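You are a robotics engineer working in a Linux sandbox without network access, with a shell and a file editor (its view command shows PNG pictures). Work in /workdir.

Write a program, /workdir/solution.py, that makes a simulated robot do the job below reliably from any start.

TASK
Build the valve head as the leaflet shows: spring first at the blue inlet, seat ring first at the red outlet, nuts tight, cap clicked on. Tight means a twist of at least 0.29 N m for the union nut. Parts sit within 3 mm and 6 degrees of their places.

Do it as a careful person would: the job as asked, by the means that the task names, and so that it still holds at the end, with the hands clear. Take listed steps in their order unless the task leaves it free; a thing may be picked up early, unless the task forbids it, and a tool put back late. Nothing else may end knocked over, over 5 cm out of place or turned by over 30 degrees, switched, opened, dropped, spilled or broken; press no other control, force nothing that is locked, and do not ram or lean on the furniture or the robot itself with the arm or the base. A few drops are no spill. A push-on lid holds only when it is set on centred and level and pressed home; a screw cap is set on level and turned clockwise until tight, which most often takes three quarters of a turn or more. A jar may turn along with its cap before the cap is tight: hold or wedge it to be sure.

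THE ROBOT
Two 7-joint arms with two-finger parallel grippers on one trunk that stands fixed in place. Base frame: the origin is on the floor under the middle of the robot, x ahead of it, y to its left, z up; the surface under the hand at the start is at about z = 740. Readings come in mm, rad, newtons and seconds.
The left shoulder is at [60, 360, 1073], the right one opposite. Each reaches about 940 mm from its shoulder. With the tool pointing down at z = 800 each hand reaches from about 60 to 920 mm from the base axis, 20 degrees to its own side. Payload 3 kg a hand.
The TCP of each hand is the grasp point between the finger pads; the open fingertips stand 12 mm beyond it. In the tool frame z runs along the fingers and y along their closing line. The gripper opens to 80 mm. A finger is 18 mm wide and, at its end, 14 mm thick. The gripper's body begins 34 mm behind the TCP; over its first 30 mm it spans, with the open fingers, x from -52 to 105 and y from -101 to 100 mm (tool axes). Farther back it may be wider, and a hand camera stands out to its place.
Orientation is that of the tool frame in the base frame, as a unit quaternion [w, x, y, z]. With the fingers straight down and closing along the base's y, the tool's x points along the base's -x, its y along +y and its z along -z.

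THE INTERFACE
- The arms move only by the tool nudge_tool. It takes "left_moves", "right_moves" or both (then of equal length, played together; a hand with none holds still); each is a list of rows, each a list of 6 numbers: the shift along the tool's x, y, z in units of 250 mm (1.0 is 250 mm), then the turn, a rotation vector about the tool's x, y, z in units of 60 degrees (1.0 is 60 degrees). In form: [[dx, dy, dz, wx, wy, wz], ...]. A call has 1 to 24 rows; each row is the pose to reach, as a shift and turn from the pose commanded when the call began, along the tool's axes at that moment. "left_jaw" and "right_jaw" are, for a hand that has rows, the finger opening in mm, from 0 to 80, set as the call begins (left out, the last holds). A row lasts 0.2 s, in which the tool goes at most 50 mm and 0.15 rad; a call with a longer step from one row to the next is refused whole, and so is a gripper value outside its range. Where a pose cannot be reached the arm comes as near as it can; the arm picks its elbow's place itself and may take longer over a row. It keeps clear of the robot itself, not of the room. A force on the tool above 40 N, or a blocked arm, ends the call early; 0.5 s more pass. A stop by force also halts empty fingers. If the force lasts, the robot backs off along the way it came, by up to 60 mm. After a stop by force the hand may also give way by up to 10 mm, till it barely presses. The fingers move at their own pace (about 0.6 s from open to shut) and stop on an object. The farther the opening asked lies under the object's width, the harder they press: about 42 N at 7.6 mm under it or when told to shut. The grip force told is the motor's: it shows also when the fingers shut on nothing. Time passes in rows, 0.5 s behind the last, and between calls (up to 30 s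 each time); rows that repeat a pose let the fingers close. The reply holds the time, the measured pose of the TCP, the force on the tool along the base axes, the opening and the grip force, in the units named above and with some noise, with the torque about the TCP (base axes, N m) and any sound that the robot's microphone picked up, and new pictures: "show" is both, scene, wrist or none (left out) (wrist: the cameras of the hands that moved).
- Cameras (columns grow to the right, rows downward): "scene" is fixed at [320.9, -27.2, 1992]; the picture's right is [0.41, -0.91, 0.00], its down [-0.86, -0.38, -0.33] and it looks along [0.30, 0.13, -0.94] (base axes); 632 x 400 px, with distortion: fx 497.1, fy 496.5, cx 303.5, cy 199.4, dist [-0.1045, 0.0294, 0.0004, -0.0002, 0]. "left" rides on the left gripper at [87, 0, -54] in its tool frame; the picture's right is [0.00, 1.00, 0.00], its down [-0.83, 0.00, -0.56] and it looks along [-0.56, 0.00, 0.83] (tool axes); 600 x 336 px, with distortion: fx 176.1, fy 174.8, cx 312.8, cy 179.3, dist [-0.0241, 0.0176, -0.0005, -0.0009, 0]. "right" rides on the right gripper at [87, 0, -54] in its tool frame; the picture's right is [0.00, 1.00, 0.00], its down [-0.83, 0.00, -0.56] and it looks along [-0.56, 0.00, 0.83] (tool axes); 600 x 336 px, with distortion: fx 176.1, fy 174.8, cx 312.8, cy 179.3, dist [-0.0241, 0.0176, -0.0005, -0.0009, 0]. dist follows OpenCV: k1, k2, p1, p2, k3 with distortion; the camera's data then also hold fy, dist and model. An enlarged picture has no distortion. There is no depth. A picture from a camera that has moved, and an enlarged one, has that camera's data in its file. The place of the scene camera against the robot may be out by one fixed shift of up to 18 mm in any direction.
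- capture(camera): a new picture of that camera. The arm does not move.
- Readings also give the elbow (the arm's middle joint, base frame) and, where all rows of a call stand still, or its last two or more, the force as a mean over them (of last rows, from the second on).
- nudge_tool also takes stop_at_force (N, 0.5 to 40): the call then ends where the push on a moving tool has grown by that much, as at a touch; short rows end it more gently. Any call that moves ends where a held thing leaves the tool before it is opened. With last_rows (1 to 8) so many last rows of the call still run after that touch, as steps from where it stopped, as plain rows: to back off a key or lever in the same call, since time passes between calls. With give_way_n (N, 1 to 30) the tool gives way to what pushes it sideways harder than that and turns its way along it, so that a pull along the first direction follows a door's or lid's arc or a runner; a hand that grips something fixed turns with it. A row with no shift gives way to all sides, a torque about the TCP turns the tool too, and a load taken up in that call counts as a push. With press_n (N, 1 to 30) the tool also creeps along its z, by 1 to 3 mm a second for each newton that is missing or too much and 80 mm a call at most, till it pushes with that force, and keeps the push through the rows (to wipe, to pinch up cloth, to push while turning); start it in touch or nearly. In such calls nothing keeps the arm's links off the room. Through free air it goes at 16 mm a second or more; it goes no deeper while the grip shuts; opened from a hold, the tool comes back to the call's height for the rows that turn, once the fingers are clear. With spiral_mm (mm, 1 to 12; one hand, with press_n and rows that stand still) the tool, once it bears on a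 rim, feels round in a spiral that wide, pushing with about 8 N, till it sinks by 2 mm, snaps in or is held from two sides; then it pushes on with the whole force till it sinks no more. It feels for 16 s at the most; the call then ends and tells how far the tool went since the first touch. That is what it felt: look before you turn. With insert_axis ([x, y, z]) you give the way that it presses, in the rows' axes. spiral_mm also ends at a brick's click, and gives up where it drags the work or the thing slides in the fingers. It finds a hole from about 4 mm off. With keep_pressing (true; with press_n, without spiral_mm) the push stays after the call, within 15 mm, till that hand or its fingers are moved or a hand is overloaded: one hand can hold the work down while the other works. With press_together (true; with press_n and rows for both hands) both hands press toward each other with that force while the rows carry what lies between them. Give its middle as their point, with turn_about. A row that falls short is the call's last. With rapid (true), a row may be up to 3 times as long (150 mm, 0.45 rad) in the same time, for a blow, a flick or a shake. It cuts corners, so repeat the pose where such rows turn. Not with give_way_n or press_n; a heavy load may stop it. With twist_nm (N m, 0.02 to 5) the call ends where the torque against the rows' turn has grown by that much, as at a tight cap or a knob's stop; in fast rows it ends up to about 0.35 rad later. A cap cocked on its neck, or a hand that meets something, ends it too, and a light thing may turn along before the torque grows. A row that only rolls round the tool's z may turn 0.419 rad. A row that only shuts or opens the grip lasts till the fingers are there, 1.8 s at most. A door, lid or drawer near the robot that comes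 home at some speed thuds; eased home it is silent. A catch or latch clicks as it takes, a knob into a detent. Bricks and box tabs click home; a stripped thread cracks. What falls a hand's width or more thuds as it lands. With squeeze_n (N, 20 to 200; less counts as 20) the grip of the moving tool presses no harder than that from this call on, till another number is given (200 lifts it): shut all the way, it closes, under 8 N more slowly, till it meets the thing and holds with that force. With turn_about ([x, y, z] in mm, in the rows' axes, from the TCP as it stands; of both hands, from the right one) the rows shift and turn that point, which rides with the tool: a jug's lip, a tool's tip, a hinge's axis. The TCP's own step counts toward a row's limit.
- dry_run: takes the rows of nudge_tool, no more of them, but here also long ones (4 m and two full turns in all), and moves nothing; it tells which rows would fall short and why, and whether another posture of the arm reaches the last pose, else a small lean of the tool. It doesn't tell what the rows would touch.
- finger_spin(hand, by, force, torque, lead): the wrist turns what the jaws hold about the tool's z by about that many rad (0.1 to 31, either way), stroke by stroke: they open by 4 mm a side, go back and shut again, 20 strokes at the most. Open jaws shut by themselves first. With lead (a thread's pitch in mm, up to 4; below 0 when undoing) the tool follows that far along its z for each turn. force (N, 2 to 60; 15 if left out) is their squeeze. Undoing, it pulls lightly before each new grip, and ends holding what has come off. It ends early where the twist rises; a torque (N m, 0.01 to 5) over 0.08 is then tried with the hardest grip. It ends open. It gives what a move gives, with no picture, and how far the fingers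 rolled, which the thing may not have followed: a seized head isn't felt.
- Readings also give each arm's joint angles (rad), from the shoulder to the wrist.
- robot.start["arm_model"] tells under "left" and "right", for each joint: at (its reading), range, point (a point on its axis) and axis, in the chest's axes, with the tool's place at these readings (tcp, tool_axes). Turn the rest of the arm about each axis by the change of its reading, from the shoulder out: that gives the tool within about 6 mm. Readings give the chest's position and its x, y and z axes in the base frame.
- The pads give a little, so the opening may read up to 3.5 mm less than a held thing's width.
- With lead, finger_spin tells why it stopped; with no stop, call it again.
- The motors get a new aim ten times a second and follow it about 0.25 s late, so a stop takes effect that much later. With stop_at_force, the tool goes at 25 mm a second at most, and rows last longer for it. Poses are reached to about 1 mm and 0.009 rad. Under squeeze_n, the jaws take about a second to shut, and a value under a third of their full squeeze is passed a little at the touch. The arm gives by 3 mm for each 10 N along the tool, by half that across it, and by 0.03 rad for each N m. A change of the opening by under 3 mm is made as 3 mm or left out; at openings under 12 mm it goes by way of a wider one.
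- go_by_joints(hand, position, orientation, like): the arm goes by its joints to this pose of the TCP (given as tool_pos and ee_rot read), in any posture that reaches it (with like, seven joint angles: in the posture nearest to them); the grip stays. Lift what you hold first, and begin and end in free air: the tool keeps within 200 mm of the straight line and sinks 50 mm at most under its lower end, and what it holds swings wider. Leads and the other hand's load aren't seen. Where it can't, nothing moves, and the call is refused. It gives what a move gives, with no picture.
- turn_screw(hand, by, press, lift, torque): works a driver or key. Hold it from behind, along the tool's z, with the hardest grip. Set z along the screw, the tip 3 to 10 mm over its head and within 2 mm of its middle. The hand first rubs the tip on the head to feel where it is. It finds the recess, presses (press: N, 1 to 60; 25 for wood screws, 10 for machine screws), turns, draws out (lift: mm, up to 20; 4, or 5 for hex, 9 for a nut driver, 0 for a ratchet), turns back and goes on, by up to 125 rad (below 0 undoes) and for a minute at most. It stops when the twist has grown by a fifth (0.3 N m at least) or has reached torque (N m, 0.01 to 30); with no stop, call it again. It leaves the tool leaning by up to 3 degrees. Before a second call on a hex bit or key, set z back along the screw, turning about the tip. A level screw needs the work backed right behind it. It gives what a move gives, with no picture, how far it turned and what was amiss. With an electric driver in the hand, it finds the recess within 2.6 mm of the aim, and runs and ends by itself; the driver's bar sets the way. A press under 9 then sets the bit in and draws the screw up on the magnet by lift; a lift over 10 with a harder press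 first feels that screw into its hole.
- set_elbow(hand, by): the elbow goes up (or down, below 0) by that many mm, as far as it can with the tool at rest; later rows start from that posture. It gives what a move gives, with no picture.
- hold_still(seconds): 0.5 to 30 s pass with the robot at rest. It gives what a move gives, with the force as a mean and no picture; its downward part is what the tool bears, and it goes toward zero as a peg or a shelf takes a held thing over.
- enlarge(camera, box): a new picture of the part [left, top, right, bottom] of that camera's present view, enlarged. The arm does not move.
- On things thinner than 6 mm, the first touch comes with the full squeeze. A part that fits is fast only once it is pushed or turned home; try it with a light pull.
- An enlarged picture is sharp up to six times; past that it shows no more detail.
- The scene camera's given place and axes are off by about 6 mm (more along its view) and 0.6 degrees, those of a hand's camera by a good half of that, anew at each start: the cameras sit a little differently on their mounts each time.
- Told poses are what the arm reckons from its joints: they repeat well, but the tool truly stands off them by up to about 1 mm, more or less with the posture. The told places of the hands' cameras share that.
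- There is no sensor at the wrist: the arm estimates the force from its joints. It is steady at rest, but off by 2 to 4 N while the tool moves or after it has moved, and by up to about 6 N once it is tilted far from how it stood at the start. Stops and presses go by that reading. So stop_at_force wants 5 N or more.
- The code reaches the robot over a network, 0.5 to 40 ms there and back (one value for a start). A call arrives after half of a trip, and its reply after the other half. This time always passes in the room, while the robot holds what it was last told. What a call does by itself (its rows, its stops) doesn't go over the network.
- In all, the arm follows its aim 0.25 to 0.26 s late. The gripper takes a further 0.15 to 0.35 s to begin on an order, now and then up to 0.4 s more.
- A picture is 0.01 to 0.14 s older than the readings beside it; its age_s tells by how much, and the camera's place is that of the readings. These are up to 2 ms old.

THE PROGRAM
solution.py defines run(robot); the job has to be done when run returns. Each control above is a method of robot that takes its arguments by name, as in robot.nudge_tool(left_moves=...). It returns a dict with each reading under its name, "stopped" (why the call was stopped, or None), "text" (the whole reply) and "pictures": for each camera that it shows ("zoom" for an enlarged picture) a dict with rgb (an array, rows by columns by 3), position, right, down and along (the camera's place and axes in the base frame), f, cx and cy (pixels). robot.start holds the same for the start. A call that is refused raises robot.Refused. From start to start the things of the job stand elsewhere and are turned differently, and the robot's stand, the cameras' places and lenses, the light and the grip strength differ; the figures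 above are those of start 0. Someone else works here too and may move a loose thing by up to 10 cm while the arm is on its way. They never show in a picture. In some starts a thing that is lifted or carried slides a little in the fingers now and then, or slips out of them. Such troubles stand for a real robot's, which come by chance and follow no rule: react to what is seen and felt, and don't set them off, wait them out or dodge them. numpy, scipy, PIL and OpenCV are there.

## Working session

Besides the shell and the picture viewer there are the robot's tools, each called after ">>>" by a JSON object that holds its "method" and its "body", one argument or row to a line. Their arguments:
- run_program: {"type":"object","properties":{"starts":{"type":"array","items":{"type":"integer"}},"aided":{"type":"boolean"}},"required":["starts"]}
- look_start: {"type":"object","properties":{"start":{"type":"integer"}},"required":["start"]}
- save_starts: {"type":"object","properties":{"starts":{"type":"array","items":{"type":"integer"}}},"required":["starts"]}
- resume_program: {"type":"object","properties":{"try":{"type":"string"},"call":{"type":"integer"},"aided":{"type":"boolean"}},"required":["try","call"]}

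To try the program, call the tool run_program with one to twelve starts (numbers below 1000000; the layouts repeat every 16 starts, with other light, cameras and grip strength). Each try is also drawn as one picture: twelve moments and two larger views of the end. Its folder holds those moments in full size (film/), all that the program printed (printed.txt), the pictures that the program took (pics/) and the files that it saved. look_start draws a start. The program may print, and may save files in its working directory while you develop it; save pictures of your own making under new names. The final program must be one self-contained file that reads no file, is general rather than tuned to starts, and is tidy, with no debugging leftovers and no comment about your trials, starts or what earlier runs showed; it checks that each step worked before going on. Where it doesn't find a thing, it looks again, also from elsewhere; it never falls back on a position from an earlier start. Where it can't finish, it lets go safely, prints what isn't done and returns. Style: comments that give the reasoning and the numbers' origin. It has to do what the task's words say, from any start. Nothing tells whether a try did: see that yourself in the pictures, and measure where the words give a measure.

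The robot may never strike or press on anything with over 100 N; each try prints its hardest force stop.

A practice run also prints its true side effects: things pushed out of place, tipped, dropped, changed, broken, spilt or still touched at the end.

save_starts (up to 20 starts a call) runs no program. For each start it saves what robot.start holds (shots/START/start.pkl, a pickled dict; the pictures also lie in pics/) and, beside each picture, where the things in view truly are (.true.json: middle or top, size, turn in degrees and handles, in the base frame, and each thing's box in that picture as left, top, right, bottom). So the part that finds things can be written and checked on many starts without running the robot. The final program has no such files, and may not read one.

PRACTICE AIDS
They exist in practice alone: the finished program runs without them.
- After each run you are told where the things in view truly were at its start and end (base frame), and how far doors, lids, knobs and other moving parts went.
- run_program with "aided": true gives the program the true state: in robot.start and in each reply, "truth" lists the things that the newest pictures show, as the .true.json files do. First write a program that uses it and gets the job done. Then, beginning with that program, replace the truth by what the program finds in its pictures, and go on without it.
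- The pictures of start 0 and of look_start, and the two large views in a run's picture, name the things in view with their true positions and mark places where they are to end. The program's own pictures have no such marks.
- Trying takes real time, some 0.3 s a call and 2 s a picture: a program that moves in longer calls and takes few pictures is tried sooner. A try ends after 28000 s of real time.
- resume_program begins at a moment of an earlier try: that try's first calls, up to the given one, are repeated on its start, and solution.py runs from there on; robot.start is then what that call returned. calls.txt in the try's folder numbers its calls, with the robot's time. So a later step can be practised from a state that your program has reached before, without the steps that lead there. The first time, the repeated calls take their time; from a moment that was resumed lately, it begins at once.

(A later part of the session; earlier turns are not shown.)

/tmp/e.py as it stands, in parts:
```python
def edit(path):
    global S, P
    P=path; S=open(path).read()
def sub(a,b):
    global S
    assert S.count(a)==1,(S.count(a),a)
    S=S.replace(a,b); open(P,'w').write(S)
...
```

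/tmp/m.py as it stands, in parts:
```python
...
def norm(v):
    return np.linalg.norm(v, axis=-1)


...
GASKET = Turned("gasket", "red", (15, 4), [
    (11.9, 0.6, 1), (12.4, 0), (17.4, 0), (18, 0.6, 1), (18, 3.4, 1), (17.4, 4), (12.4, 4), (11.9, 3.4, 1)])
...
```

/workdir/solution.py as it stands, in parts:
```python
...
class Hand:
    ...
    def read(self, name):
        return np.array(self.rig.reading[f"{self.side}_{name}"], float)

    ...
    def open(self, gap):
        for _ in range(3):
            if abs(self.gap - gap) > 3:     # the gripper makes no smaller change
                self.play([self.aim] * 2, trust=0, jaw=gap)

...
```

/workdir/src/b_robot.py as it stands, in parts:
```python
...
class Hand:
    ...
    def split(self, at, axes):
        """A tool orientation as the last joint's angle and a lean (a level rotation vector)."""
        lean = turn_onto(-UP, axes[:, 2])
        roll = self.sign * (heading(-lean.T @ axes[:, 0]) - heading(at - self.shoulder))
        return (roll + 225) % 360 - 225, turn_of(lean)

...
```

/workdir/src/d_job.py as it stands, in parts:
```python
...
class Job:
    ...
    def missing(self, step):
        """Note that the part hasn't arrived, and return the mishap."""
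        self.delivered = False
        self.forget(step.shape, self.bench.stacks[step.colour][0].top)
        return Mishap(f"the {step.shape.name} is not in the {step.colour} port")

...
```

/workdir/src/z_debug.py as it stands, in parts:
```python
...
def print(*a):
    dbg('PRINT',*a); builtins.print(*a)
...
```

```bash
cd /workdir; sed -n 610,935p src/d_job.py
```

```text
        if hand.at[2] > at[2] + 12:
            raise Mishap(f"the {shape.name} met something above the mat")
        held = hand.held
        self.release()
        bench.note(Thing(shape, held.at, held.axes) if least > 35 else bench.standing(shape, held.foot))

    def release(self):
        hand = self.hand
        gap = 46 if hand.load.shape is OVAL else hand.gap + 9
        hand.load = None
        hand.open(gap)
        hand.move(hand.aim[0] + 14 * UP, step=5)

    # ------------------------------------------------------------ fitting

    def window(self, colour):
        """The yaws, clockwise, at which the gripper's bar stays 30 degrees clear of the other port:
        if they are within reach, those with the camera on the side away from it."""
        port, other = (self.bench.stacks[c][0].at for c in sorted(self.bench.stacks, key=lambda c: c != colour))
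        return max(([yaw for yaw in heading(other - port) + flip + np.arange(60, -61, -10)
                     if self.main.reaches(port + 50 * UP, posture(yaw))] for flip in (0, 180)),
                   key=lambda yaws: min(len(yaws), 11))

    def align(self, colour):
        """Put the port's place right from a picture, and return the point where the next part enters."""
        stack = self.bench.stacks[colour]
        mark = self.landmark(stack)
        view = self.hand.look(mark.top, 45)
        others = self.bench.neighbours(mark) + [self.hand.held] * bool(self.hand.load)
        # A coarse search may take the gasket's edges for the rim's, so a fine one is made close by as well.
        match = max(refine(search(mark, [view], 14, others), [view], (), others),
                    search(mark, [view], 1.6, others, step=0.3), key=lambda match: match.score)
        if match.score < 0.45:
            self.bench.find_body(self.survey())
            raise Mishap(f"the {colour} port is no longer where it was")
        self.bench.shift(stack, match.at - mark.at)
        if not (self.hand.load and self.hand.load.shape is CAP):
            return stack[0].top
        nozzle = next(thing for thing in stack if thing.shape is NOZZLE)
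        return refine(nozzle, [view], turns(EX, EY), [mark, self.hand.held]).top

    def insert(self, shape, colour):
        """Sink the load into the port; it is let go only if it went in. After a miss the aim is taken
        0.9 mm aside (about twice its scatter) to each side in turn, and then the part is taken anew."""
        hand, stack, yaws = self.hand, self.bench.stacks[colour], self.window(colour)
        axes = posture(yaws[0] if shape is NUT else yaws[len(yaws) // 2])
        highest = max(thing.top[2] for thing in stack)

        def tcp(foot):
            return foot - axes @ hand.load.foot

        def check():
            self.check_grip()
            self.check_load()
            if not self.ready:
                raise Mishap(f"the {shape.name} has slid in the fingers")

        self.travel(tcp(level(stack[0].at) + UP * max(stack[0].top[2] + 42, highest + 22)), axes)
        check()
        mouth = self.align(colour) + 0.9 * axes @ (0 * EX, EX, -EX, EY, -EY)[self.misses]
        above = tcp(level(mouth) + UP * (highest + 3))
        goal = tcp(mouth - UP * HOLDS[shape].sink)
        goal[2] = max(goal[2], stack[0].top[2] + TIP + 0.3)
        hand.move(level(above) + UP * hand.aim[0][2], axes)
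        if hand.feel(above, step=5):
            hand.settle(above, axes)
            check()
            self.delivered = True
            if shape is NUT and hand.feel(tcp(mouth + 3 * UP), step=3):
                hand.settle(tcp(mouth + 3 * UP), axes)
            # A chamfer may stop the first push while it draws the part to the middle.
            for _ in range(2):
                if hand.at[2] - goal[2] > 0.8:
                    hand.feel(level(hand.aim[0]) + UP * goal[2], step=2, force=6, trust=0)
        self.check_grip()
        if hand.at[2] - goal[2] > HOLDS[shape].slack:
            self.misses += 1
            self.ready &= self.misses < 5
            raise Mishap(f"the {shape.name} did not go into the {colour} port")
        if shape is GASKET:
            hand.settle(goal, axes)
        self.release()

    def screw(self, colour):
        """Run the nut down in strokes, then tighten it in small steps with the twist read at rest.

        The thread (2 mm pitch) runs freely for three turns, and the twist then grows by about
        0.06 N m a degree. The reading scatters by 0.1 N m about a zero that a stroke with open
        fingers shows, so 0.5 is asked for where 0.29 is needed. A weak grip slips instead, with a
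        mean twist of 0.25 and twice that at each of the nut's 16 flutes: then it has to pass some.
        Bearing down keeps the body from turning along.
        """
        hand, yaws, turned, slowly = self.hand, self.window(colour), 0.0, False
        # Any lower, and the gripper's bar would stand on the nozzle.
        at = self.bench.stacks[colour][0].top + UP * 19.6
        self.travel(at + 40 * UP, posture(yaws[0]), jaw=64)
        hand.feel(at)
        idle, twists = [], [0.0] * 20
        for yaw in yaws[1:]:
            hand.move(at, posture(yaw), turn_step=3)
            idle.append(hand.read("torque")[2])
        while turned < 6 * 360:
            yaw = yaws[0]
            hand.move(at, posture(yaw), jaw=64)
            hand.settle(at, posture(yaw), 0.6)
            hand.shut(60)
            if abs(hand.gap - HOLDS[NUT].width) > 2.5:
                raise Mishap(f"the fingers did not close on the {colour} nut")
            middle, tight = hand.aim[0], False
            while yaw > yaws[-1] + 1 and not tight:
                slowly |= turned + yaw - yaws[-1] > 2.75 * 360
                step = 3 if twists[-1] > 0.15 else 7 if slowly else yaw - yaws[-1]
                yaw, turned = yaw - step, turned + step
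                if slowly:
                    hand.move(middle - 4 * UP, posture(yaw), turn_step=3, trust=0)
                    twists.append(hand.read("torque")[2] - np.mean(idle))
                    tight = np.mean(twists[-2:]) > 0.5 or np.mean(twists[-20:]) > 0.18
                elif not hand.move(middle - UP * step / 180, posture(yaw), trust=0, twist_nm=0.5):
                    slowly = True
                    break
            hand.move(hand.at, hand.axes, trust=0)      # ease off before the fingers open
            hand.open(64)
            if tight:
                hand.move(at + 40 * UP, step=10)
                return
        raise Mishap(f"the {colour} nut does not get tight")

    def click(self, cap):
        """Press the cap home with the shut fingertips; it takes about 11 N, and the arm gives 0.4 mm a newton."""
        hand, axes = self.hand, self.hand.aim[1]
        self.travel(cap.top + UP * (TIP + 12), axes)
        hand.open(0)
        hand.feel(cap.top + UP * (TIP - 3), step=2, force=6)
        at = hand.at
        for depth in (7, 10, 13):
            hand.move(at - UP * depth, step=1.5, trust=0)
            if "snap" in self.rig.heard:
                break
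        hand.move(at + UP * 15, step=4, trust=0)
        if "snap" not in self.rig.heard:
            raise Mishap("the cap did not click")

    def due(self, step):
        """The part where the leaflet wants it."""
        return Thing(step.shape, level(self.bench.stacks[step.colour][0].at) + UP * (self.bench.top + step.height))

    def view_port(self, colour, target, slant, turned=0):
        """A picture from the side where the hand has most room, or from as near to that as it gets."""
        yaws = self.window(colour)
        poses = [(posture(yaws[len(yaws) // 2] + turned + more), 125, slant)
                 for more in (0, 45, -45, 90, -90, 135, -135, 180)]
        pose = next((pose for pose in poses if self.attains(viewpoint(target, *pose), pose[0])), poses[0])
        return self.view(target, *pose, 38)

    def peer(self, colour, others=(), turned=0):
        """A picture of the port from straight above, from which its place is put right."""
        stack = self.bench.stacks[colour]
        view = self.view_port(colour, stack[0].top, 4, turned)
        port = refine(search(stack[0], [view], 4, others), [view], (), others)
        self.bench.shift(stack, (port.at - stack[0].at) * (port.score > 0.5))
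        return view

    def bore(self, colour):
        """The logarithm of the brightness in the bore, circle by circle from its middle out to 16 mm."""
        view, middle = self.peer(colour), self.bench.stacks[colour][0].at
        circles = middle + np.array([circle(radius, -10, 36)[0] for radius in range(17)])
        return view.sample(tint(view.rgb)[..., 2].copy(), circles).mean(1)

    def inspect(self, step, turned=0):
        """The gasket, or a part that stands on it, as a picture shows it. A nut is sought both where it
        is tight and where it has just been set on, 6 mm higher."""
        stack, due = self.bench.stacks[step.colour], self.due(step)
        if step.shape is GASKET:
            view, freedoms = self.peer(step.colour, [due], turned), []
        else:
            view, freedoms = self.view_port(step.colour, due.at, 30, turned), shifts(2 * UP) + turns(3 * EX, 3 * EY)
        guesses = [Thing(step.shape, due.at + UP * height) for height in ((0, 6) if step.shape is NUT else (0,))]
        return max((refine(search(guess, [view], 5, stack), [view], freedoms, stack) for guess in guesses),
                   key=lambda match: match.score - 0.004 * match.at[2])

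    def prod(self, step, yaw):
        """Feel that no spring or ring hangs in the bore, with one finger in it and one outside; False
        if one still does. The finger widens toward its root, and fits down to 22 mm under the rim.
        Where it meets something, the arm is sent 4 mm past the touch, which makes about 12 N."""
        hand, port, axes = self.hand, self.bench.stacks[step.colour][0], posture(yaw)
        over = port.top + 19.5 * axes[:, 1] + UP * (TIP + 5)
        bottom = level(over) + UP * (TIP + max(self.due(step).top[2], port.top[2] - 22))
        self.travel(over + 10 * UP, axes, jaw=22)
        hand.settle(over, axes)
        for _ in range(3):
            if hand.feel(bottom, step=3):
                break
            hand.move(level(over) + UP * max(hand.at[2] - 4, bottom[2]), step=1.5, trust=0)
        clear = hand.at[2] < bottom[2] + 2
        hand.move(over, step=5)
        return clear

    def centre(self, gasket, colour):
        """Push a gasket that rides on the rim into its recess, by closing to its width just over the rim."""
        hand, port = self.hand, self.bench.stacks[colour][0]
        at = port.top + UP * (TIP + 0.8)
        options = [posture(yaw) for yaw in range(-180, 180, 10) if hand.reaches(at, posture(yaw))]
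        axes = max(options, key=lambda axes: abs(axes[:, 1] @ (gasket.at - port.at)))
        self.travel(at + 10 * UP, axes, jaw=56)
        hand.feel(at, step=2)
        hand.settle(at, axes)
        hand.open(34)
        hand.open(46)
        hand.move(at + 14 * UP, step=5)

    def missing(self, step):
        """Note that the part hasn't arrived, and return the mishap."""
        self.delivered = False
        self.forget(step.shape, self.bench.stacks[step.colour][0].top)
        return Mishap(f"the {step.shape.name} is not in the {step.colour} port")

    def confirm_sunk(self, step):
        """Make sure that a spring, ring or ball is down in the bore. Its outline is lost there among
        rings of reflections, so the bore is compared with how it looked before: any of these parts
        changes the brightness by a third or so, and a second look at the same bore by a few percent."""
        for yaw in np.quantile(self.window(step.colour), (0.5, 0.1, 0.9)):
            clear = step.shape is BALL or self.prod(step, yaw)
            bore = self.bore(step.colour)
            if np.std(bore - self.bores[step.colour]) < 0.15:
                raise self.missing(step)
            if clear:
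                self.bores[step.colour] = bore
                return
        raise Failure(f"the {step.shape.name} is stuck in the {step.colour} port")

    def confirm(self, step):
        """See that the part sits on the port as it should, and help a gasket into its place."""
        shape, colour, _ = step
        port = self.bench.stacks[colour][0]
        # A gasket that stays within 2.5 mm of the middle is over its recess, and the flange presses it in.
        for turned, allowed in ((0, 1.2), (60, 1.6), (-60, 2.5), (0, 2.5)):
            seen = self.inspect(step, turned)
            if seen.score < 0.4:
                continue
            if seen.tilt < 3 and norm(level(seen.foot - port.at)) < (allowed if shape is GASKET else 2.2):
                return
            if shape is GASKET:
                self.centre(seen, colour)
        if seen.score < 0.4:
            raise self.missing(step)
        self.delivered = False
        self.bench.note(seen)
        raise Mishap(f"the {shape.name} sits askew on the {colour} port")

    def fit(self, step):
        """One step of the leaflet, with fresh attempts for as long as they may help."""
        shape, colour, _ = step
        self.bad_grips, self.mistaken, self.stopovers = [], [], []
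        self.rig.heard, self.clearance, self.delivered = "", 10, False
        for _ in range(30):
            try:
                if not (self.hand.load or self.delivered):
                    self.pick(shape)
                if self.hand.load:
                    self.delivered = False
                    if not self.ready:
                        self.set_down()
                        continue
                    self.insert(shape, colour)
                self.employ(self.main)
                (self.confirm_sunk if shape in (SPRING, RING, BALL) else self.confirm)(step)
                if shape is NUT:
                    self.screw(colour)
                    if self.inspect(step).at[2] > self.due(step).at[2] + 3:
                        raise Failure(f"the {colour} nut has jammed on its way down")
                if shape is CAP:
                    self.click(self.due(step))
                    self.confirm(step)
                self.bench.stacks[colour].append(self.due(step))
                return
            except Mishap as mishap:
                print(f"Trying again: {mishap}.")
        raise Failure(f"the {shape.name} could not be fitted to the {colour} port")

    def attempt(self, action, times):
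        """Do that, trying again after a mishap; False if it never went well."""
        for _ in range(times):
            try:
                action()
                return True
            except Mishap as mishap:
                print(f"Trying again: {mishap}.")
        return False

    def withdraw(self):
        """Put down what is still held, and take the hand away."""
        if self.hand.load:
            self.set_down()
        self.park(self.hand)

    def run(self):
        try:
            if not self.attempt(self.begin, 3):
                raise Failure("the work could not be begun")
            while self.steps:
                self.fit(self.steps[0])
                self.steps.pop(0)
            print("The valve head is built.")
        except Failure as failure:
            print(f"Giving up: {failure}. Not done:",
                  ", ".join(f"{shape.name} at the {colour} port" for shape, colour, _ in self.steps))
        self.attempt(self.withdraw, 3)


def run(robot):
    Job(robot).run()
```

```bash
cd /workdir; cp -r src src_v9; python - <<'E'
exec(open('/workdir/dev/e.py').read())
edit('/workdir/src/d_job.py')
sub('''        rings of reflections, so the bore is compared with how it looked before: any of these parts
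        changes the brightness by a third or so, and a second look at the same bore by a few percent."""
''','''        rings of reflections, so the bore is compared with how it looked before. The thin wire of a
        spring in the bare bore changes the brightness by 15% or more, any later part by 30%, and a
        second look at the same bore by a fifth of that."""
        least = 0.07 if len(self.bench.stacks[step.colour]) == 1 else 0.14
''')
sub("if np.std(bore - self.bores[step.colour]) < 0.15:","if np.std(bore - self.bores[step.colour]) < least:")
E
sed -n 824,842p src/d_job.py; ./mk.sh; awk 'length>120{print FILENAME": "FNR}' src/[a-d]*.py; wc -l solution.py
```

```text
        return Mishap(f"the {step.shape.name} is not in the {step.colour} port")

    def confirm_sunk(self, step):
        """Make sure that a spring, ring or ball is down in the bore. Its outline is lost there among
        rings of reflections, so the bore is compared with how it looked before. The thin wire of a
        spring in the bare bore changes the brightness by 15% or more, any later part by 30%, and a
        second look at the same bore by a fifth of that."""
        least = 0.07 if len(self.bench.stacks[step.colour]) == 1 else 0.14
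        for yaw in np.quantile(self.window(step.colour), (0.5, 0.1, 0.9)):
            clear = step.shape is BALL or self.prod(step, yaw)
            bore = self.bore(step.colour)
            if np.std(bore - self.bores[step.colour]) < least:
                raise self.missing(step)
            if clear:
                self.bores[step.colour] = bore
                return
        raise Failure(f"the {step.shape.name} is stuck in the {step.colour} port")

    def confirm(self, step):
2046 solution.py
2046 solution.py
```

```bash
cd /workdir; grep -h -i "inspect" runs/05[4789]_*/log.txt | head -20; grep -n "inspect" src/z_debug.py
```

```text
> inspect ['spring blue'] call 92 real 68
  fit#33 [inspect] port at [596.4, -50.0, 774.2] tilt 0.0 score 0.83 col 0.88 
  fit#34 [inspect] spring at [596.4, -50.3, 765.7] tilt 0.0 score 0.58 col 1.00 | err [0.4, -1.3, 1.7] tilt 0
  fit#35 [inspect] spring at [596.0, -51.3, 775.7] tilt 0.0 score 0.47 col 1.00 | err [0.0, -2.3, 11.7] tilt 0
  fit#36 [inspect] spring at [594.4, -51.7, 785.7] tilt 0.0 score 0.43 col 1.00 | err [-1.6, -2.7, 21.7] tilt 0
  fit#37 [inspect] spring at [594.0, -50.3, 795.7] tilt 0.0 score 0.45 col 1.00 | err [-2.0, -1.3, 31.7] tilt 0
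  fit#38 [inspect] spring at [591.6, -49.8, 805.7] tilt 0.0 score 0.54 col 1.00 | err [-4.4, -0.8, 41.7] tilt 0
> inspect ['seat ring red'] call 115 real 82
  fit#44 [inspect] port at [687.1, -65.5, 774.2] tilt 0.0 score 0.84 col 0.67 
  fit#45 [inspect] seat ring at [687.2, -66.3, 761.2] tilt 0.0 score 0.45 col 0.08 | err [0.2, -2.3, -9.8] tilt 10
  fit#46 [inspect] seat ring at [687.1, -66.1, 771.2] tilt 0.0 score 0.74 col 0.17 | err [0.1, -2.1, 0.2] tilt 10
  fit#47 [inspect] seat ring at [685.8, -65.7, 781.2] tilt 0.0 score 0.55 col 0.17 | err [-1.2, -1.7, 10.2] tilt 10
  fit#48 [inspect] seat ring at [686.8, -66.1, 791.2] tilt 0.0 score 0.49 col 0.00 | err [-0.2, -2.1, 20.2] tilt 10
  fit#49 [inspect] seat ring at [686.2, -67.7, 801.2] tilt 0.0 score 0.59 col 0.00 | err [-0.8, -3.7, 30.2] tilt 10
> inspect ['ball blue'] call 159 real 106
  fit#58 [inspect] port at [596.5, -50.1, 774.2] tilt 0.0 score 0.85 col 0.00 
  fit#59 [inspect] ball at [596.2, -50.8, 782.2] tilt 0.0 score 0.73 col 1.00 | err [0.2, -1.8, 1.2] tilt 0
> inspect ['ball red'] call 182 real 119
  fit#65 [inspect] port at [687.2, -65.2, 774.2] tilt 0.0 score 0.84 col 0.00 
  fit#66 [inspect] ball at [687.6, -66.3, 774.2] tilt 0.0 score 0.53 col 1.00 | err [0.6, -0.3, -8.8] tilt 46
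98:    close_on=lambda s,r,*a:dbg('  load',_r(s.hand.load.at,2),'gap',s.hand.gap),check_load=lambda s,r:dbg('  load',_r(s.hand.load.at,2),s.ready),hunt=lambda s,r,*a:dbg('  hunt',_r(a[1],0),a[2],'->',r and (_r(r.at),round(r.tilt),round(r.score,2)),'truth',[(t['centre'],t['tilt']) for t in _truth if t['name']==_NM[a[0].name]]),set_down=None,shove=None,doubt=None,align=None,insert=None,screw=None,click=None,inspect=None,confirm=None,confirm_sunk=None,bore=lambda s,r,c:dbg('  BORE',c,len(s.bench.stacks[c]),'change %.3f'%np.std(r-s.bores.get(c,r)),_r(r,2)),prod=lambda s,r,*a:dbg('  clear',r),centre=None,fit=None).items(): _wrap(_n,_p)
```

```bash
cd /workdir; python - <<'E'
import glob,re,collections
import numpy as np
d=collections.defaultdict(list)
for f in sorted(glob.glob('runs/05[1-8]_*/log.txt')):
    L=open(f).read().split('\n')
    for l in L:
        m=re.match(r"\s+fit#\d+ \[inspect\] (hose tail|nozzle|union nut|cap|gasket) at .* tilt ([\d.]+) score ([\d.]+) .*err \[(.*?)\]",l)
        if m:
            e=np.array(eval('['+m.group(4)+']'))
            if np.linalg.norm(e)<3: d[m.group(1)].append((float(m.group(3)),float(m.group(2)),f))
for k,v in d.items():
    s=np.array([a[0] for a in v]); t=np.array([a[1] for a in v])
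    print(k,len(v),np.round(np.quantile(s,[0,.02,.1,.5,1]),2),np.round(np.quantile(t,[.5,.9,.98,1]),1))
E
```

```text
gasket 67 [0.53 0.65 0.69 0.84 0.93] [0. 0. 0. 0.]
hose tail 34 [0.72 0.72 0.73 0.76 0.82] [0.4 3.1 3.3 3.4]
nozzle 29 [0.74 0.75 0.78 0.85 0.88] [0.4 0.7 1.2 1.7]
union nut 243 [0.64 0.68 0.7  0.77 0.87] [0.8 1.2 3.1 3.4]
cap 58 [0.63 0.64 0.68 0.78 0.88] [0.3 0.5 0.7 0.8]
```

```bash
cd /workdir; grep -H "\[inspect\] hose tail" runs/05[1-8]_*/log.txt | cut -c1-200 | awk '{print}' | grep -v "tilt [01]\.[0-9] score"; python - <<'E'
exec(open('/workdir/dev/e.py').read())
edit('/workdir/src/d_job.py')
sub('''        port = self.bench.stacks[colour][0]
        # A gasket that stays''','''        port = self.bench.stacks[colour][0]
        least = 0.4 if shape is GASKET else 0.53      # the bare port shares some edges with the metal parts
        # A gasket that stays''')
sub('''            if seen.score < 0.4:
                continue
            if seen.tilt < 3''','''            if seen.score < least:
                continue
            if seen.tilt < 3''')
sub('''        if seen.score < 0.4:
            raise self.missing(step)''','''        if seen.score < least:
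            raise self.missing(step)''')
E
./mk.sh
```

```text
runs/051_start36/log.txt:  fit#116 [inspect] hose tail at [451.6, 35.8, 828.0] tilt 2.6 score 0.74 col 0.95 | err [-0.4, 0.8, -0.0] tilt 3
runs/058_start1615/log.txt:  fit#125 [inspect] hose tail at [603.2, 125.6, 828.1] tilt 3.3 score 0.78 col 1.00 | err [0.2, 0.6, 0.1] tilt 3
runs/058_start1615/log.txt:  fit#126 [inspect] hose tail at [603.4, 125.2, 827.6] tilt 3.4 score 0.72 col 1.00 | err [0.4, 0.2, -0.4] tilt 3
runs/058_start1615/log.txt:  fit#127 [inspect] hose tail at [603.3, 125.4, 828.3] tilt 3.3 score 0.75 col 1.00 | err [0.3, 0.4, 0.3] tilt 3
runs/058_start1615/log.txt:  fit#128 [inspect] hose tail at [603.1, 125.3, 828.4] tilt 3.3 score 0.76 col 1.00 | err [0.1, 0.3, 0.4] tilt 3
2047 solution.py
```

```bash
cd /workdir; grep -n -A40 "fit#125 " runs/058_start1615/log.txt | cut -c1-220; cat runs/058_start1615/printed.txt | tail -12 | cut -c1-600
```

```text
653:  fit#125 [inspect] hose tail at [603.2, 125.6, 828.1] tilt 3.3 score 0.78 col 1.00 | err [0.2, 0.6, 0.1] tilt 3
654-> inspect ['hose tail blue'] call 421 real 366
655-    mv l t=590.0 n=9  p=[602.9, 101.2, 881.6] gap 29.2/0.1 F [0.1, 0.9, -0.3] Tz -0.01 el [232.0, 249.0, 1328.0] 
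656-    mv l t=591.1 n=3  p=[602.9, 101.2, 881.6] gap 29.2/0.0 F [0.1, 0.6, 0.0] Tz 0.01 el [232.0, 249.0, 1328.0] 
657-  fit#126 [inspect] hose tail at [603.4, 125.2, 827.6] tilt 3.4 score 0.72 col 1.00 | err [0.4, 0.2, -0.4] tilt 3
658-> inspect ['hose tail blue'] call 424 real 367
659-    mv l t=593.7 n=9  p=[592.8, 120.0, 881.1] gap 29.2/0.0 F [1.1, -0.8, -0.1] Tz -0.07 el [234.0, 277.0, 1337.0] 
660-    mv l t=596.0 n=9  p=[582.5, 138.0, 881.1] gap 29.2/0.2 F [1.4, -1.5, -0.2] Tz -0.08 el [231.0, 299.0, 1344.0] 
661-    mv l t=597.2 n=3  p=[582.5, 138.2, 880.8] gap 29.2/0.1 F [1.5, -1.2, 0.0] Tz -0.04 el [231.0, 299.0, 1344.0] 
662-  fit#127 [inspect] hose tail at [603.3, 125.4, 828.3] tilt 3.3 score 0.75 col 1.00 | err [0.3, 0.4, 0.3] tilt 3
663-> inspect ['hose tail blue'] call 428 real 370
664-    mv l t=599.7 n=9  p=[582.3, 116.1, 880.7] gap 29.2/0.0 F [0.4, 0.6, -0.7] Tz -0.05 el [230.0, 280.0, 1340.0] 
665-    mv l t=601.0 n=4  p=[582.0, 114.3, 880.6] gap 29.2/0.0 F [0.7, 1.2, -0.5] Tz -0.12 el [229.0, 278.0, 1340.0] 
666-  fit#128 [inspect] hose tail at [603.1, 125.3, 828.4] tilt 3.3 score 0.76 col 1.00 | err [0.1, 0.3, 0.4] tilt 3
667-PRINT Trying again: the hose tail sits askew on the blue port.
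668-> pick ['hose tail'] call 431 real 372
669-> locate ['hose tail'] call 431 real 372
670-> plan [] call 431 real 372
671-  grip left [603.1, 125.3, 839.9] yaw -150 pitch 0 lack 0.0
672-    mv l t=604.6 n=5  p=[603.0, 125.3, 895.2] gap 29.2/0.1 F [-0.5, -0.4, -0.4] Tz -0.1 el [232.0, 279.0, 1339.0] 
673-    mv l t=606.0 n=2 {'left_jaw': 41.8} p=[603.0, 125.3, 895.2] gap 42.2/0.1 F [-0.5, -0.5, -0.4] Tz -0.1 el [232.0, 279.0, 1339.0] 
674-> examine [] call 433 real 375
675-  fit#129 [examine] hose tail at [602.9, 125.5, 827.5] tilt 3.9 score 0.71 col 1.00 | err [-0.1, 0.5, -0.5] tilt 3
676-    mv l t=608.5 n=9  p=[595.0, 128.1, 894.9] gap 42.2/0.1 F [1.6, -1.2, -0.5] Tz -0.02 el [234.0, 295.0, 1342.0] 
677-    mv l t=609.4 n=2  p=[595.0, 128.0, 895.0] gap 42.2/0.0 F [1.6, -1.1, -0.5] Tz -0.02 el [234.0, 295.0, 1342.0] 
678-  fit#130 [examine] hose tail at [602.9, 125.5, 827.8] tilt 3.6 score 0.71 col 1.00 | err [-0.1, 0.5, -0.2] tilt 3
679-> plan [] call 437 real 378
680-  grip left [603.0, 125.5, 839.3] yaw 160 pitch 0 lack 0.0
681-    mv l t=612.9 n=4  p=[603.1, 125.5, 879.0] gap 42.2/0.0 F [0.3, -0.2, -0.6] Tz -0.08 el [246.0, 291.0, 1332.0] 
682-  fit#131 [pick] hose tail at [602.9, 125.6, 827.8] tilt 3.6 score 0.73 col 1.00 | err [-0.1, 0.6, -0.2] tilt 3
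683-    mv l t=613.9 n=2  p=[603.1, 125.5, 879.1] gap 42.2/0.1 F [0.2, -0.2, -0.5] Tz -0.08 el [246.0, 291.0, 1332.0] 
684-    mv l t=615.8 n=7 {'stop_at_force': 7.0} p=[603.0, 125.9, 849.7] gap 42.2/0.1 F [0.3, -0.3, 1.3] Tz -0.03 el [259.0, 283.0, 1321.0] 
685-    mv l t=617.8 n=7 {'stop_at_force': 6} p=[602.5, 126.0, 839.7] gap 42.2/0.0 F [1.0, 0.3, 1.2] Tz 0.06 el [264.0, 282.0, 1316.0] 
686-> close_on [] call 442 real 383
687-    mv l t=619.7 n=2 {'squeeze_n': 20, 'left_jaw': 0.0} p=[603.2, 125.2, 839.9] gap 20.4/17.7 F [1.0, -0.4, 3.3] Tz -0.04 el [264.0, 282.0, 1316.0] 
688-  fit#132 [close_on] hose tail at [602.4, 125.3, 827.8] tilt 2.4 score 0.63 col 1.00 | err [-0.6, 0.3, -0.2] tilt 2
689-  load [-0.76, 0.2, 12.09] gap 20.4
690-> set_down [] call 444 real 386
691-    mv l t=620.8 n=2  p=[603.2, 125.9, 854.2] gap 20.4/17.9 F [1.8, 0.1, -0.9] Tz -0.18 el [257.0, 285.0, 1322.0] 
692-    mv l t=622.1 n=4  p=[603.2, 125.5, 854.3] gap 20.4/17.8 F [1.6, 0.1, -1.0] Tz -0.21 el [257.0, 285.0, 1322.0] 
693-  fit#133 [check_load] hose tail at [602.5, 125.7, 842.1] tilt 2.9 score 0.63 col 1.00 | err [-0.5, 0.7, 0.1] tilt 2
Trying again: the spring has slid in the fingers.
Trying again: the arm was stopped on its way.
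Trying again: the hose tail sits askew on the blue port.
Trying again: the hose tail slipped out of the fingers.
Trying again: the arm was stopped on its way.
Trying again: the hose tail slipped out of the fingers.
The valve head is built.
FINAL [('d body', 773, 0), ('spring', 764, 0), ('e ball', 773, 4), ('t ring', 760, 0), ('gasket', 802, 0), ('t ring', 793, 5), ('e ball', 780, 27), ('spring', 789, 1), ('gasket', 802, 0), ('e tail', 827, 0), ('nozzle', 831, 0), ('on nut', 807, 0), ('on nut', 807, 0), ('le cap', 854, 0)]
```

>>> {"method": "run_program", "body": {
  "starts": [1623,1625,1626,1627,1628,1629,1630],
  "aided": true
}}

```text
start 1623: the program ran to its end; ended at 1180 s after 868 calls; force stops 0; side effects: none; picture: runs/060_start1623/film.png
truly, at the start (base frame, mm): valve head body middle [568.0, 156.0, 773.0], turned -15.0 degrees; valve spring middle [588.0, 249.0, 750.0], turned 125.0 degrees; valve ball middle [781.0, -32.0, 751.0], turned -171.0 degrees; seat ring middle [690.0, 270.0, 746.0], turned -111.0 degrees; red gasket middle [736.0, 174.0, 756.0], turned -98.0 degrees; seat ring middle [663.0, 335.0, 746.0], turned -55.0 degrees; valve ball middle [648.0, -88.0, 751.0], turned -115.0 degrees; valve spring middle [576.0, 307.0, 750.0], turned 18.0 degrees; red gasket middle [737.0, 104.0, 756.0], turned -90.0 degrees; barbed hose tail middle [624.0, 47.0, 762.0], turned -99.0 degrees; filling nozzle middle [390.0, 177.0, 767.0], turned 22.0 degrees; union nut middle [415.0, 386.0, 749.0], turned -45.0 degrees; union nut middle [675.0, 442.0, 749.0], turned 37.0 degrees; nozzle cap middle [734.0, 345.0, 750.0], turned 3.0 degrees; coil nut middle [567.0, -157.0, 746.0], turned -90.0 degrees; coil nut middle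 [642.0, -157.0, 746.0], turned -90.0 degrees
truly, at the end (base frame, mm): valve head body middle [569.0, 155.0, 773.0], turned -15.0 degrees; valve spring middle [524.0, 161.0, 764.0], turned -170.0 degrees; valve ball middle [524.0, 161.0, 781.0], turned -167.0 degrees; seat ring middle [612.0, 136.0, 760.0], turned -118.0 degrees; red gasket middle [611.0, 137.0, 802.0], turned -73.0 degrees; seat ring middle [523.0, 160.0, 793.0], turned -60.0 degrees; valve ball middle [612.0, 136.0, 773.0], turned -108.0 degrees; valve spring middle [612.0, 137.0, 789.0], turned 39.0 degrees; red gasket middle [523.0, 160.0, 802.0], turned -55.0 degrees; barbed hose tail middle [523.0, 160.0, 827.0], turned -94.0 degrees; filling nozzle middle [611.0, 136.0, 831.0], turned 26.0 degrees; union nut middle [523.0, 161.0, 807.0], turned -3.0 degrees; union nut middle [612.0, 136.0, 807.0], turned 80.0 degrees; nozzle cap middle [611.0, 136.0, 853.0], turned -3.0 degrees; coil nut middle [567.0, -157.0, 746.0], turned -90.0 degrees; blue valve middle [692.0, -317.0, 773.0], turned -90.0 degrees
Trying again: the spring has slid in the fingers.
Trying again: the spring has slid in the fingers.
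Trying again: the spring has slid in the fingers.
Trying again: the spring has slid in the fingers.
The valve head is built.
FINAL [('d body', 773, 0), ('spring', 764, 0), ('e ball', 781, 4), ('t ring', 760, 0), ('gasket', 802, 0), ('t ring', 793, 4), ('e ball', 773, 35), ('spring', 789, 2), ('gasket', 802, 0), ('e tail', 827, 0), ('nozzle', 831, 0), ('on nut', 807, 0), ('on nut', 807, 0), ('le cap', 853, 0)]

start 1625: the program ran to its end; ended at 1143 s after 826 calls; force stops 0; side effects: none; picture: runs/060_start1625/film.png
truly, at the start (base frame, mm): valve head body middle [527.0, 168.0, 773.0], turned -162.0 degrees; valve spring middle [606.0, 344.0, 750.0], turned 77.0 degrees; valve ball middle [738.0, 341.0, 751.0], turned -45.0 degrees; seat ring middle [648.0, 238.0, 746.0], turned 97.0 degrees; red gasket middle [738.0, 219.0, 756.0], turned -94.0 degrees; seat ring middle [718.0, 288.0, 746.0], turned 66.0 degrees; valve ball middle [504.0, 20.0, 751.0], turned 65.0 degrees; valve spring middle [613.0, 448.0, 750.0], turned -45.0 degrees; red gasket middle [737.0, 119.0, 755.0], turned -88.0 degrees; barbed hose tail middle [649.0, 72.0, 762.0], turned 44.0 degrees; filling nozzle middle [838.0, 512.0, 767.0], turned -117.0 degrees; union nut middle [528.0, 511.0, 749.0], turned -17.0 degrees; union nut middle [737.0, 517.0, 749.0], turned -179.0 degrees; nozzle cap middle [693.0, 418.0, 750.0], turned -72.0 degrees; coil nut middle [567.0, -107.0, 746.0], turned -90.0 degrees; coil nut middle [642.0, -107.0, 746.0], turned -90.0 degrees
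truly, at the end (base frame, mm): valve head body middle [526.0, 168.0, 773.0], turned -163.0 degrees; valve spring middle [568.0, 188.0, 764.0], turned -82.0 degrees; valve ball middle [481.0, 161.0, 773.0], turned -61.0 degrees; seat ring middle [481.0, 161.0, 760.0], turned -106.0 degrees; red gasket middle [480.0, 161.0, 802.0], turned -55.0 degrees; seat ring middle [568.0, 189.0, 793.0], turned -60.0 degrees; valve ball middle [568.0, 188.0, 781.0], turned -97.0 degrees; valve spring middle [480.0, 161.0, 789.0], turned 110.0 degrees; barbed hose tail middle [567.0, 188.0, 827.0], turned -70.0 degrees; filling nozzle middle [480.0, 161.0, 831.0], turned 149.0 degrees; union nut middle [480.0, 161.0, 807.0], turned 168.0 degrees; union nut middle [568.0, 188.0, 807.0], turned -166.0 degrees; nozzle cap middle [480.0, 161.0, 853.0], turned 86.0 degrees; blue valve middle [692.0, -267.0, 773.0], turned -90.0 degrees; coil nut middle [567.0, -107.0, 746.0], turned -90.0 degrees
The valve head is built.
FINAL [('d body', 773, 0), ('spring', 764, 0), ('e ball', 773, 11), ('t ring', 760, 0), ('gasket', 802, 0), ('t ring', 793, 2), ('e ball', 781, 5), ('spring', 789, 3), ('gasket', 802, 0), ('e tail', 827, 0), ('nozzle', 831, 0), ('on nut', 807, 0), ('on nut', 807, 0), ('le cap', 853, 0)]

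start 1626: the program ran to its end; ended at 1178 s after 875 calls; force stops 0; side effects: none; picture: runs/060_start1626/film.png
truly, at the start (base frame, mm): valve head body middle [584.0, 37.0, 773.0], turned -146.0 degrees; valve spring middle [614.0, 193.0, 750.0], turned -71.0 degrees; valve ball middle [828.0, -186.0, 751.0], turned 131.0 degrees; seat ring middle [694.0, 153.0, 746.0], turned -66.0 degrees; red gasket middle [784.0, 118.0, 756.0], turned -85.0 degrees; seat ring middle [743.0, 264.0, 746.0], turned -96.0 degrees; valve ball middle [728.0, -74.0, 751.0], turned 0.0 degrees; valve spring middle [578.0, 293.0, 750.0], turned 91.0 degrees; red gasket middle [790.0, 52.0, 756.0], turned -71.0 degrees; barbed hose tail middle [555.0, 197.0, 762.0], turned -143.0 degrees; filling nozzle middle [833.0, 248.0, 767.0], turned 80.0 degrees; union nut middle [594.0, 445.0, 749.0], turned -145.0 degrees; union nut middle [732.0, 407.0, 749.0], turned -78.0 degrees; nozzle cap middle [803.0, 414.0, 750.0], turned 87.0 degrees; coil nut middle [617.0, -207.0, 746.0], turned -90.0 degrees; coil nut middle [692.0, -207.0, 746.0], turned -90.0 degrees
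truly, at the end (base frame, mm): valve head body middle [584.0, 36.0, 773.0], turned -146.0 degrees; valve spring middle [618.0, 69.0, 764.0], turned -171.0 degrees; valve ball middle [542.0, 17.0, 773.0], turned -16.0 degrees; seat ring middle [542.0, 17.0, 760.0], turned -65.0 degrees; red gasket middle [542.0, 16.0, 802.0], turned -112.0 degrees; seat ring middle [618.0, 68.0, 793.0], turned -104.0 degrees; valve ball middle [618.0, 69.0, 780.0], turned -78.0 degrees; valve spring middle [543.0, 16.0, 789.0], turned 83.0 degrees; barbed hose tail middle [618.0, 69.0, 827.0], turned -149.0 degrees; filling nozzle middle [542.0, 17.0, 831.0], turned -46.0 degrees; union nut middle [542.0, 16.0, 807.0], turned 19.0 degrees; union nut middle [618.0, 68.0, 807.0], turned -40.0 degrees; nozzle cap middle [542.0, 17.0, 853.0], turned 71.0 degrees; coil nut middle [617.0, -207.0, 746.0], turned -90.0 degrees; blue valve middle [742.0, -367.0, 773.0], turned -90.0 degrees; coil nut middle [692.0, -207.0, 746.0], turned -90.0 degrees
The valve head is built.
FINAL [('d body', 773, 0), ('spring', 764, 0), ('e ball', 773, 21), ('t ring', 760, 0), ('gasket', 802, 0), ('t ring', 793, 5), ('e ball', 780, 9), ('spring', 789, 2), ('gasket', 802, 0), ('e tail', 827, 0), ('nozzle', 831, 0), ('on nut', 807, 0), ('on nut', 807, 0), ('le cap', 853, 0)]

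start 1627: the program ran to its end; ended at 1200 s after 884 calls; force stops 0; side effects: none; picture: runs/060_start1627/film.png
truly, at the start (base frame, mm): valve head body middle [506.0, -32.0, 773.0], turned 110.0 degrees; valve spring middle [589.0, 214.0, 750.0], turned -126.0 degrees; valve ball middle [601.0, -92.0, 751.0], turned 172.0 degrees; seat ring middle [591.0, 101.0, 746.0], turned -121.0 degrees; red gasket middle [733.0, 114.0, 756.0], turned -88.0 degrees; seat ring middle [753.0, 239.0, 746.0], turned -133.0 degrees; valve ball middle [756.0, -154.0, 751.0], turned 122.0 degrees; valve spring middle [544.0, 295.0, 750.0], turned -70.0 degrees; red gasket middle [738.0, 2.0, 748.0], turned -102.0 degrees; barbed hose tail middle [700.0, 446.0, 762.0], turned -60.0 degrees; filling nozzle middle [631.0, 336.0, 767.0], turned -10.0 degrees; union nut middle [460.0, 236.0, 749.0], turned -30.0 degrees; union nut middle [514.0, 412.0, 749.0], turned -177.0 degrees; nozzle cap middle [824.0, 362.0, 750.0], turned 145.0 degrees; coil nut middle [567.0, -207.0, 746.0], turned -90.0 degrees; coil nut middle [642.0, -207.0, 746.0], turned -90.0 degrees
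truly, at the end (base frame, mm): valve head body middle [507.0, -31.0, 773.0], turned 110.0 degrees; valve spring middle [529.0, -72.0, 764.0], turned -129.0 degrees; valve ball middle [529.0, -72.0, 781.0], turned -129.0 degrees; seat ring middle [498.0, 14.0, 760.0], turned -111.0 degrees; red gasket middle [498.0, 15.0, 802.0], turned -127.0 degrees; seat ring middle [529.0, -72.0, 793.0], turned -152.0 degrees; valve ball middle [498.0, 14.0, 773.0], turned -161.0 degrees; valve spring middle [498.0, 15.0, 789.0], turned -70.0 degrees; red gasket middle [530.0, -72.0, 802.0], turned 2.0 degrees; barbed hose tail middle [530.0, -71.0, 827.0], turned 139.0 degrees; filling nozzle middle [498.0, 15.0, 831.0], turned -11.0 degrees; union nut middle [498.0, 14.0, 807.0], turned 17.0 degrees; union nut middle [529.0, -72.0, 807.0], turned -150.0 degrees; nozzle cap middle [498.0, 15.0, 853.0], turned 146.0 degrees; coil nut middle [567.0, -207.0, 746.0], turned -90.0 degrees; blue valve middle [692.0, -367.0, 773.0], turned -90.0 degrees
Trying again: there was no room to take the gasket.
Trying again: the fingers did not close on the gasket as they should.
The valve head is built.
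FINAL [('d body', 773, 0), ('spring', 764, 0), ('e ball', 781, 87), ('t ring', 760, 0), ('gasket', 802, 0), ('t ring', 793, 1), ('e ball', 773, 134), ('spring', 789, 3), ('gasket', 802, 0), ('e tail', 827, 0), ('nozzle', 831, 0), ('on nut', 807, 0), ('on nut', 807, 0), ('le cap', 853, 0)]

start 1628: the program ran to its end; ended at 1137 s after 827 calls; force stops 0; side effects: none; picture: runs/060_start1628/film.png
truly, at the start (base frame, mm): valve head body middle [622.0, -62.0, 773.0], turned -87.0 degrees; valve spring middle [654.0, 144.0, 750.0], turned -68.0 degrees; valve ball middle [629.0, 253.0, 751.0], turned -164.0 degrees; seat ring middle [569.0, 150.0, 746.0], turned -115.0 degrees; red gasket middle [738.0, 122.0, 756.0], turned -87.0 degrees; seat ring middle [680.0, 290.0, 746.0], turned 160.0 degrees; valve ball middle [531.0, 87.0, 751.0], turned -47.0 degrees; valve spring middle [502.0, 262.0, 750.0], turned -96.0 degrees; red gasket middle [737.0, 64.0, 756.0], turned -86.0 degrees; barbed hose tail middle [463.0, 134.0, 762.0], turned 78.0 degrees; filling nozzle middle [595.0, 85.0, 767.0], turned 18.0 degrees; union nut middle [418.0, 261.0, 749.0], turned -39.0 degrees; union nut middle [527.0, 409.0, 749.0], turned -102.0 degrees; nozzle cap middle [766.0, 334.0, 750.0], turned -166.0 degrees; coil nut middle [642.0, -207.0, 746.0], turned -90.0 degrees; coil nut middle [567.0, -207.0, 746.0], turned -90.0 degrees
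truly, at the end (base frame, mm): valve head body middle [623.0, -62.0, 773.0], turned -87.0 degrees; valve spring middle [613.0, -15.0, 764.0], turned -71.0 degrees; valve ball middle [619.0, -108.0, 773.0], turned -151.0 degrees; seat ring middle [619.0, -108.0, 760.0], turned -128.0 degrees; red gasket middle [618.0, -107.0, 802.0], turned -154.0 degrees; seat ring middle [613.0, -16.0, 793.0], turned 153.0 degrees; valve ball middle [613.0, -15.0, 781.0], turned -113.0 degrees; valve spring middle [618.0, -108.0, 789.0], turned -127.0 degrees; red gasket middle [613.0, -15.0, 802.0], turned -173.0 degrees; barbed hose tail middle [613.0, -16.0, 827.0], turned 71.0 degrees; filling nozzle middle [618.0, -107.0, 831.0], turned -64.0 degrees; union nut middle [618.0, -108.0, 807.0], turned 1.0 degrees; union nut middle [613.0, -16.0, 807.0], turned -83.0 degrees; nozzle cap middle [618.0, -107.0, 853.0], turned 127.0 degrees; coil nut middle [567.0, -207.0, 746.0], turned -90.0 degrees; blue valve middle [692.0, -367.0, 773.0], turned -90.0 degrees
Trying again: the nozzle is not where and as it was thought to be.
The valve head is built.
FINAL [('d body', 773, 0), ('spring', 764, 0), ('e ball', 773, 2), ('t ring', 760, 0), ('gasket', 802, 0), ('t ring', 793, 1), ('e ball', 781, 0), ('spring', 789, 3), ('gasket', 802, 0), ('e tail', 827, 0), ('nozzle', 831, 0), ('on nut', 807, 0), ('on nut', 807, 0), ('le cap', 853, 0)]

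start 1629: the program ran to its end; ended at 1186 s after 873 calls; force stops 0; side effects: none; picture: runs/060_start1629/film.png
truly, at the start (base frame, mm): valve head body middle [659.0, 45.0, 773.0], turned -93.0 degrees; valve spring middle [709.0, 207.0, 750.0], turned -82.0 degrees; valve ball middle [765.0, -59.0, 751.0], turned -176.0 degrees; seat ring middle [766.0, 125.0, 746.0], turned -65.0 degrees; red gasket middle [834.0, 119.0, 756.0], turned -96.0 degrees; seat ring middle [774.0, 211.0, 746.0], turned 33.0 degrees; valve ball middle [584.0, 184.0, 751.0], turned -176.0 degrees; valve spring middle [643.0, 238.0, 750.0], turned -82.0 degrees; red gasket middle [837.0, 54.0, 756.0], turned -90.0 degrees; barbed hose tail middle [579.0, 260.0, 762.0], turned 69.0 degrees; filling nozzle middle [849.0, 254.0, 767.0], turned -129.0 degrees; union nut middle [615.0, 454.0, 749.0], turned 28.0 degrees; union nut middle [737.0, 357.0, 749.0], turned -141.0 degrees; nozzle cap middle [807.0, 400.0, 750.0], turned 13.0 degrees; coil nut middle [667.0, -207.0, 746.0], turned -90.0 degrees; coil nut middle [742.0, -207.0, 746.0], turned -90.0 degrees
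truly, at the end (base frame, mm): valve head body middle [659.0, 44.0, 773.0], turned -93.0 degrees; valve spring middle [655.0, 90.0, 764.0], turned -91.0 degrees; valve ball middle [655.0, 90.0, 781.0], turned 128.0 degrees; seat ring middle [651.0, -1.0, 760.0], turned -116.0 degrees; seat ring middle [654.0, 91.0, 793.0], turned 30.0 degrees; valve ball middle [651.0, -1.0, 773.0], turned -179.0 degrees; valve spring middle [651.0, -2.0, 789.0], turned -115.0 degrees; red gasket middle [655.0, 91.0, 802.0], turned 138.0 degrees; barbed hose tail middle [655.0, 91.0, 827.0], turned 66.0 degrees; filling nozzle middle [651.0, -1.0, 831.0], turned 146.0 degrees; union nut middle [655.0, 90.0, 807.0], turned -87.0 degrees; union nut middle [650.0, -1.0, 807.0], turned -100.0 degrees; nozzle cap middle [651.0, -1.0, 853.0], turned 10.0 degrees; coil nut middle [667.0, -207.0, 746.0], turned -90.0 degrees
The valve head is built.
FINAL [('d body', 773, 0), ('spring', 764, 0), ('e ball', 781, 20), ('t ring', 760, 0), ('gasket', 802, 0), ('t ring', 793, 3), ('e ball', 773, 28), ('spring', 789, 2), ('gasket', 802, 0), ('e tail', 827, 0), ('nozzle', 831, 0), ('on nut', 807, 0), ('on nut', 807, 0), ('le cap', 853, 0)]

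start 1630: the program ran to its end; ended at 1344 s after 981 calls; force stops 0; side effects: none; picture: runs/060_start1630/film.png
truly, at the start (base frame, mm): valve head body middle [660.0, 135.0, 773.0], turned -75.0 degrees; valve spring middle [777.0, 274.0, 750.0], turned -76.0 degrees; valve ball middle [717.0, 16.0, 751.0], turned -17.0 degrees; seat ring middle [832.0, 238.0, 746.0], turned -96.0 degrees; red gasket middle [837.0, 162.0, 756.0], turned -90.0 degrees; seat ring middle [748.0, 355.0, 746.0], turned -73.0 degrees; valve ball middle [659.0, 25.0, 751.0], turned -26.0 degrees; valve spring middle [625.0, 252.0, 750.0], turned 153.0 degrees; red gasket middle [835.0, 79.0, 756.0], turned -86.0 degrees; barbed hose tail middle [763.0, -55.0, 762.0], turned -159.0 degrees; filling nozzle middle [917.0, 492.0, 767.0], turned 65.0 degrees; union nut middle [587.0, 346.0, 749.0], turned 55.0 degrees; union nut middle [782.0, 425.0, 749.0], turned -14.0 degrees; nozzle cap middle [850.0, 375.0, 750.0], turned -97.0 degrees; coil nut middle [667.0, -157.0, 746.0], turned -90.0 degrees; coil nut middle [742.0, -157.0, 746.0], turned -90.0 degrees
truly, at the end (base frame, mm): valve head body middle [661.0, 135.0, 773.0], turned -76.0 degrees; valve spring middle [665.0, 89.0, 789.0], turned -85.0 degrees; valve ball middle [666.0, 89.0, 773.0], turned 7.0 degrees; seat ring middle [666.0, 89.0, 760.0], turned -148.0 degrees; red gasket middle [642.0, 177.0, 802.0], turned -94.0 degrees; seat ring middle [643.0, 178.0, 793.0], turned -28.0 degrees; valve ball middle [642.0, 177.0, 780.0], turned -48.0 degrees; valve spring middle [642.0, 177.0, 764.0], turned 144.0 degrees; barbed hose tail middle [642.0, 178.0, 827.0], turned -125.0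 degrees; filling nozzle middle [665.0, 89.0, 831.0], turned 80.0 degrees; union nut middle [665.0, 89.0, 807.0], turned 94.0 degrees; union nut middle [643.0, 178.0, 807.0], turned 94.0 degrees; nozzle cap middle [665.0, 89.0, 853.0], turned 178.0 degrees
Trying again: the seat ring is not where and as it was thought to be.
Trying again: the gasket slipped out of the fingers.
The valve head is built.
FINAL [('d body', 773, 0), ('spring', 789, 3), ('e ball', 773, 5), ('t ring', 760, 0), ('gasket', 802, 0), ('t ring', 793, 5), ('e ball', 780, 65), ('spring', 764, 0), ('gasket', 802, 0), ('e tail', 827, 0), ('nozzle', 831, 0), ('on nut', 807, 0), ('on nut', 807, 0), ('le cap', 853, 0)]
```

```bash
cd /workdir; python - <<'E'
import glob,re,collections
c=collections.Counter(); s=collections.Counter()
for f in sorted(glob.glob('runs/0[3-6]*_*/printed.txt')):
    for l in open(f):
        if l.startswith('FINAL'):
            v=eval(l[6:])
            if sum(1 for a in v if a[0]=='on nut' and a[1]==807)==2:
                for a in v:
                    if a[0]=='t ring' and a[1]>785: c[a[2]]+=1
                    if a[0]=='spring' and a[1]>785: s[a[2]]+=1
print(sorted(c.items()),sorted(s.items()))
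E
grep -n "FINAL" src/z_debug.py | cut -c1-400; grep -n "^RING\|^SPRING\|^BALL\|^PORT" -A3 src/a_vision.py | head -40
```

```text
[(1, 8), (2, 8), (3, 24), (4, 15), (5, 16)] [(0, 1), (1, 18), (2, 24), (3, 26), (4, 2)]
126:                builtins.print('FINAL',[(t['name'][-6:],int(t['centre'][2]),t['tilt']) for t in _truth if norm(level(c-t['centre']))<60]); _job.park(h)
208:SPRING, BALL, RACK = Spring(), Ball(), Rack()
209:RING = Turned("seat ring", "white", (11.5, 12), [
210-    (7.4, 1.7, 1), (8.9, 0), (14.3, 0), (15, 0.9, 1), (15, 11.1, 1), (14.3, 12), (8.9, 12), (7.4, 10.3, 1)])
211-GASKET = Turned("gasket", "red", (15, 4), [
212-    (11.9, 0.6, 1), (12.4, 0), (17.4, 0), (18, 0.6, 1), (18, 3.4, 1), (17.4, 4), (12.4, 4), (11.9, 3.4, 1)])
--
223:PORT = Turned("port", "metal", (22, 32), [
224-    (5.85, 0), (22, 0), (22, 25), (22.01, 38), (22, 65.1), (21.3, 66, 1), (19.5, 66, 1), (18.4, 64.8, 1), (18.4, 60),
225-    (16.6, 60, 1), (15.4, 58.8, 1), (15.4, 14), (5.85, 14)])
226:PORT.walls = []         # its polished side mirrors the mat and shows no outline
227-
228-
229-class Thing:
```

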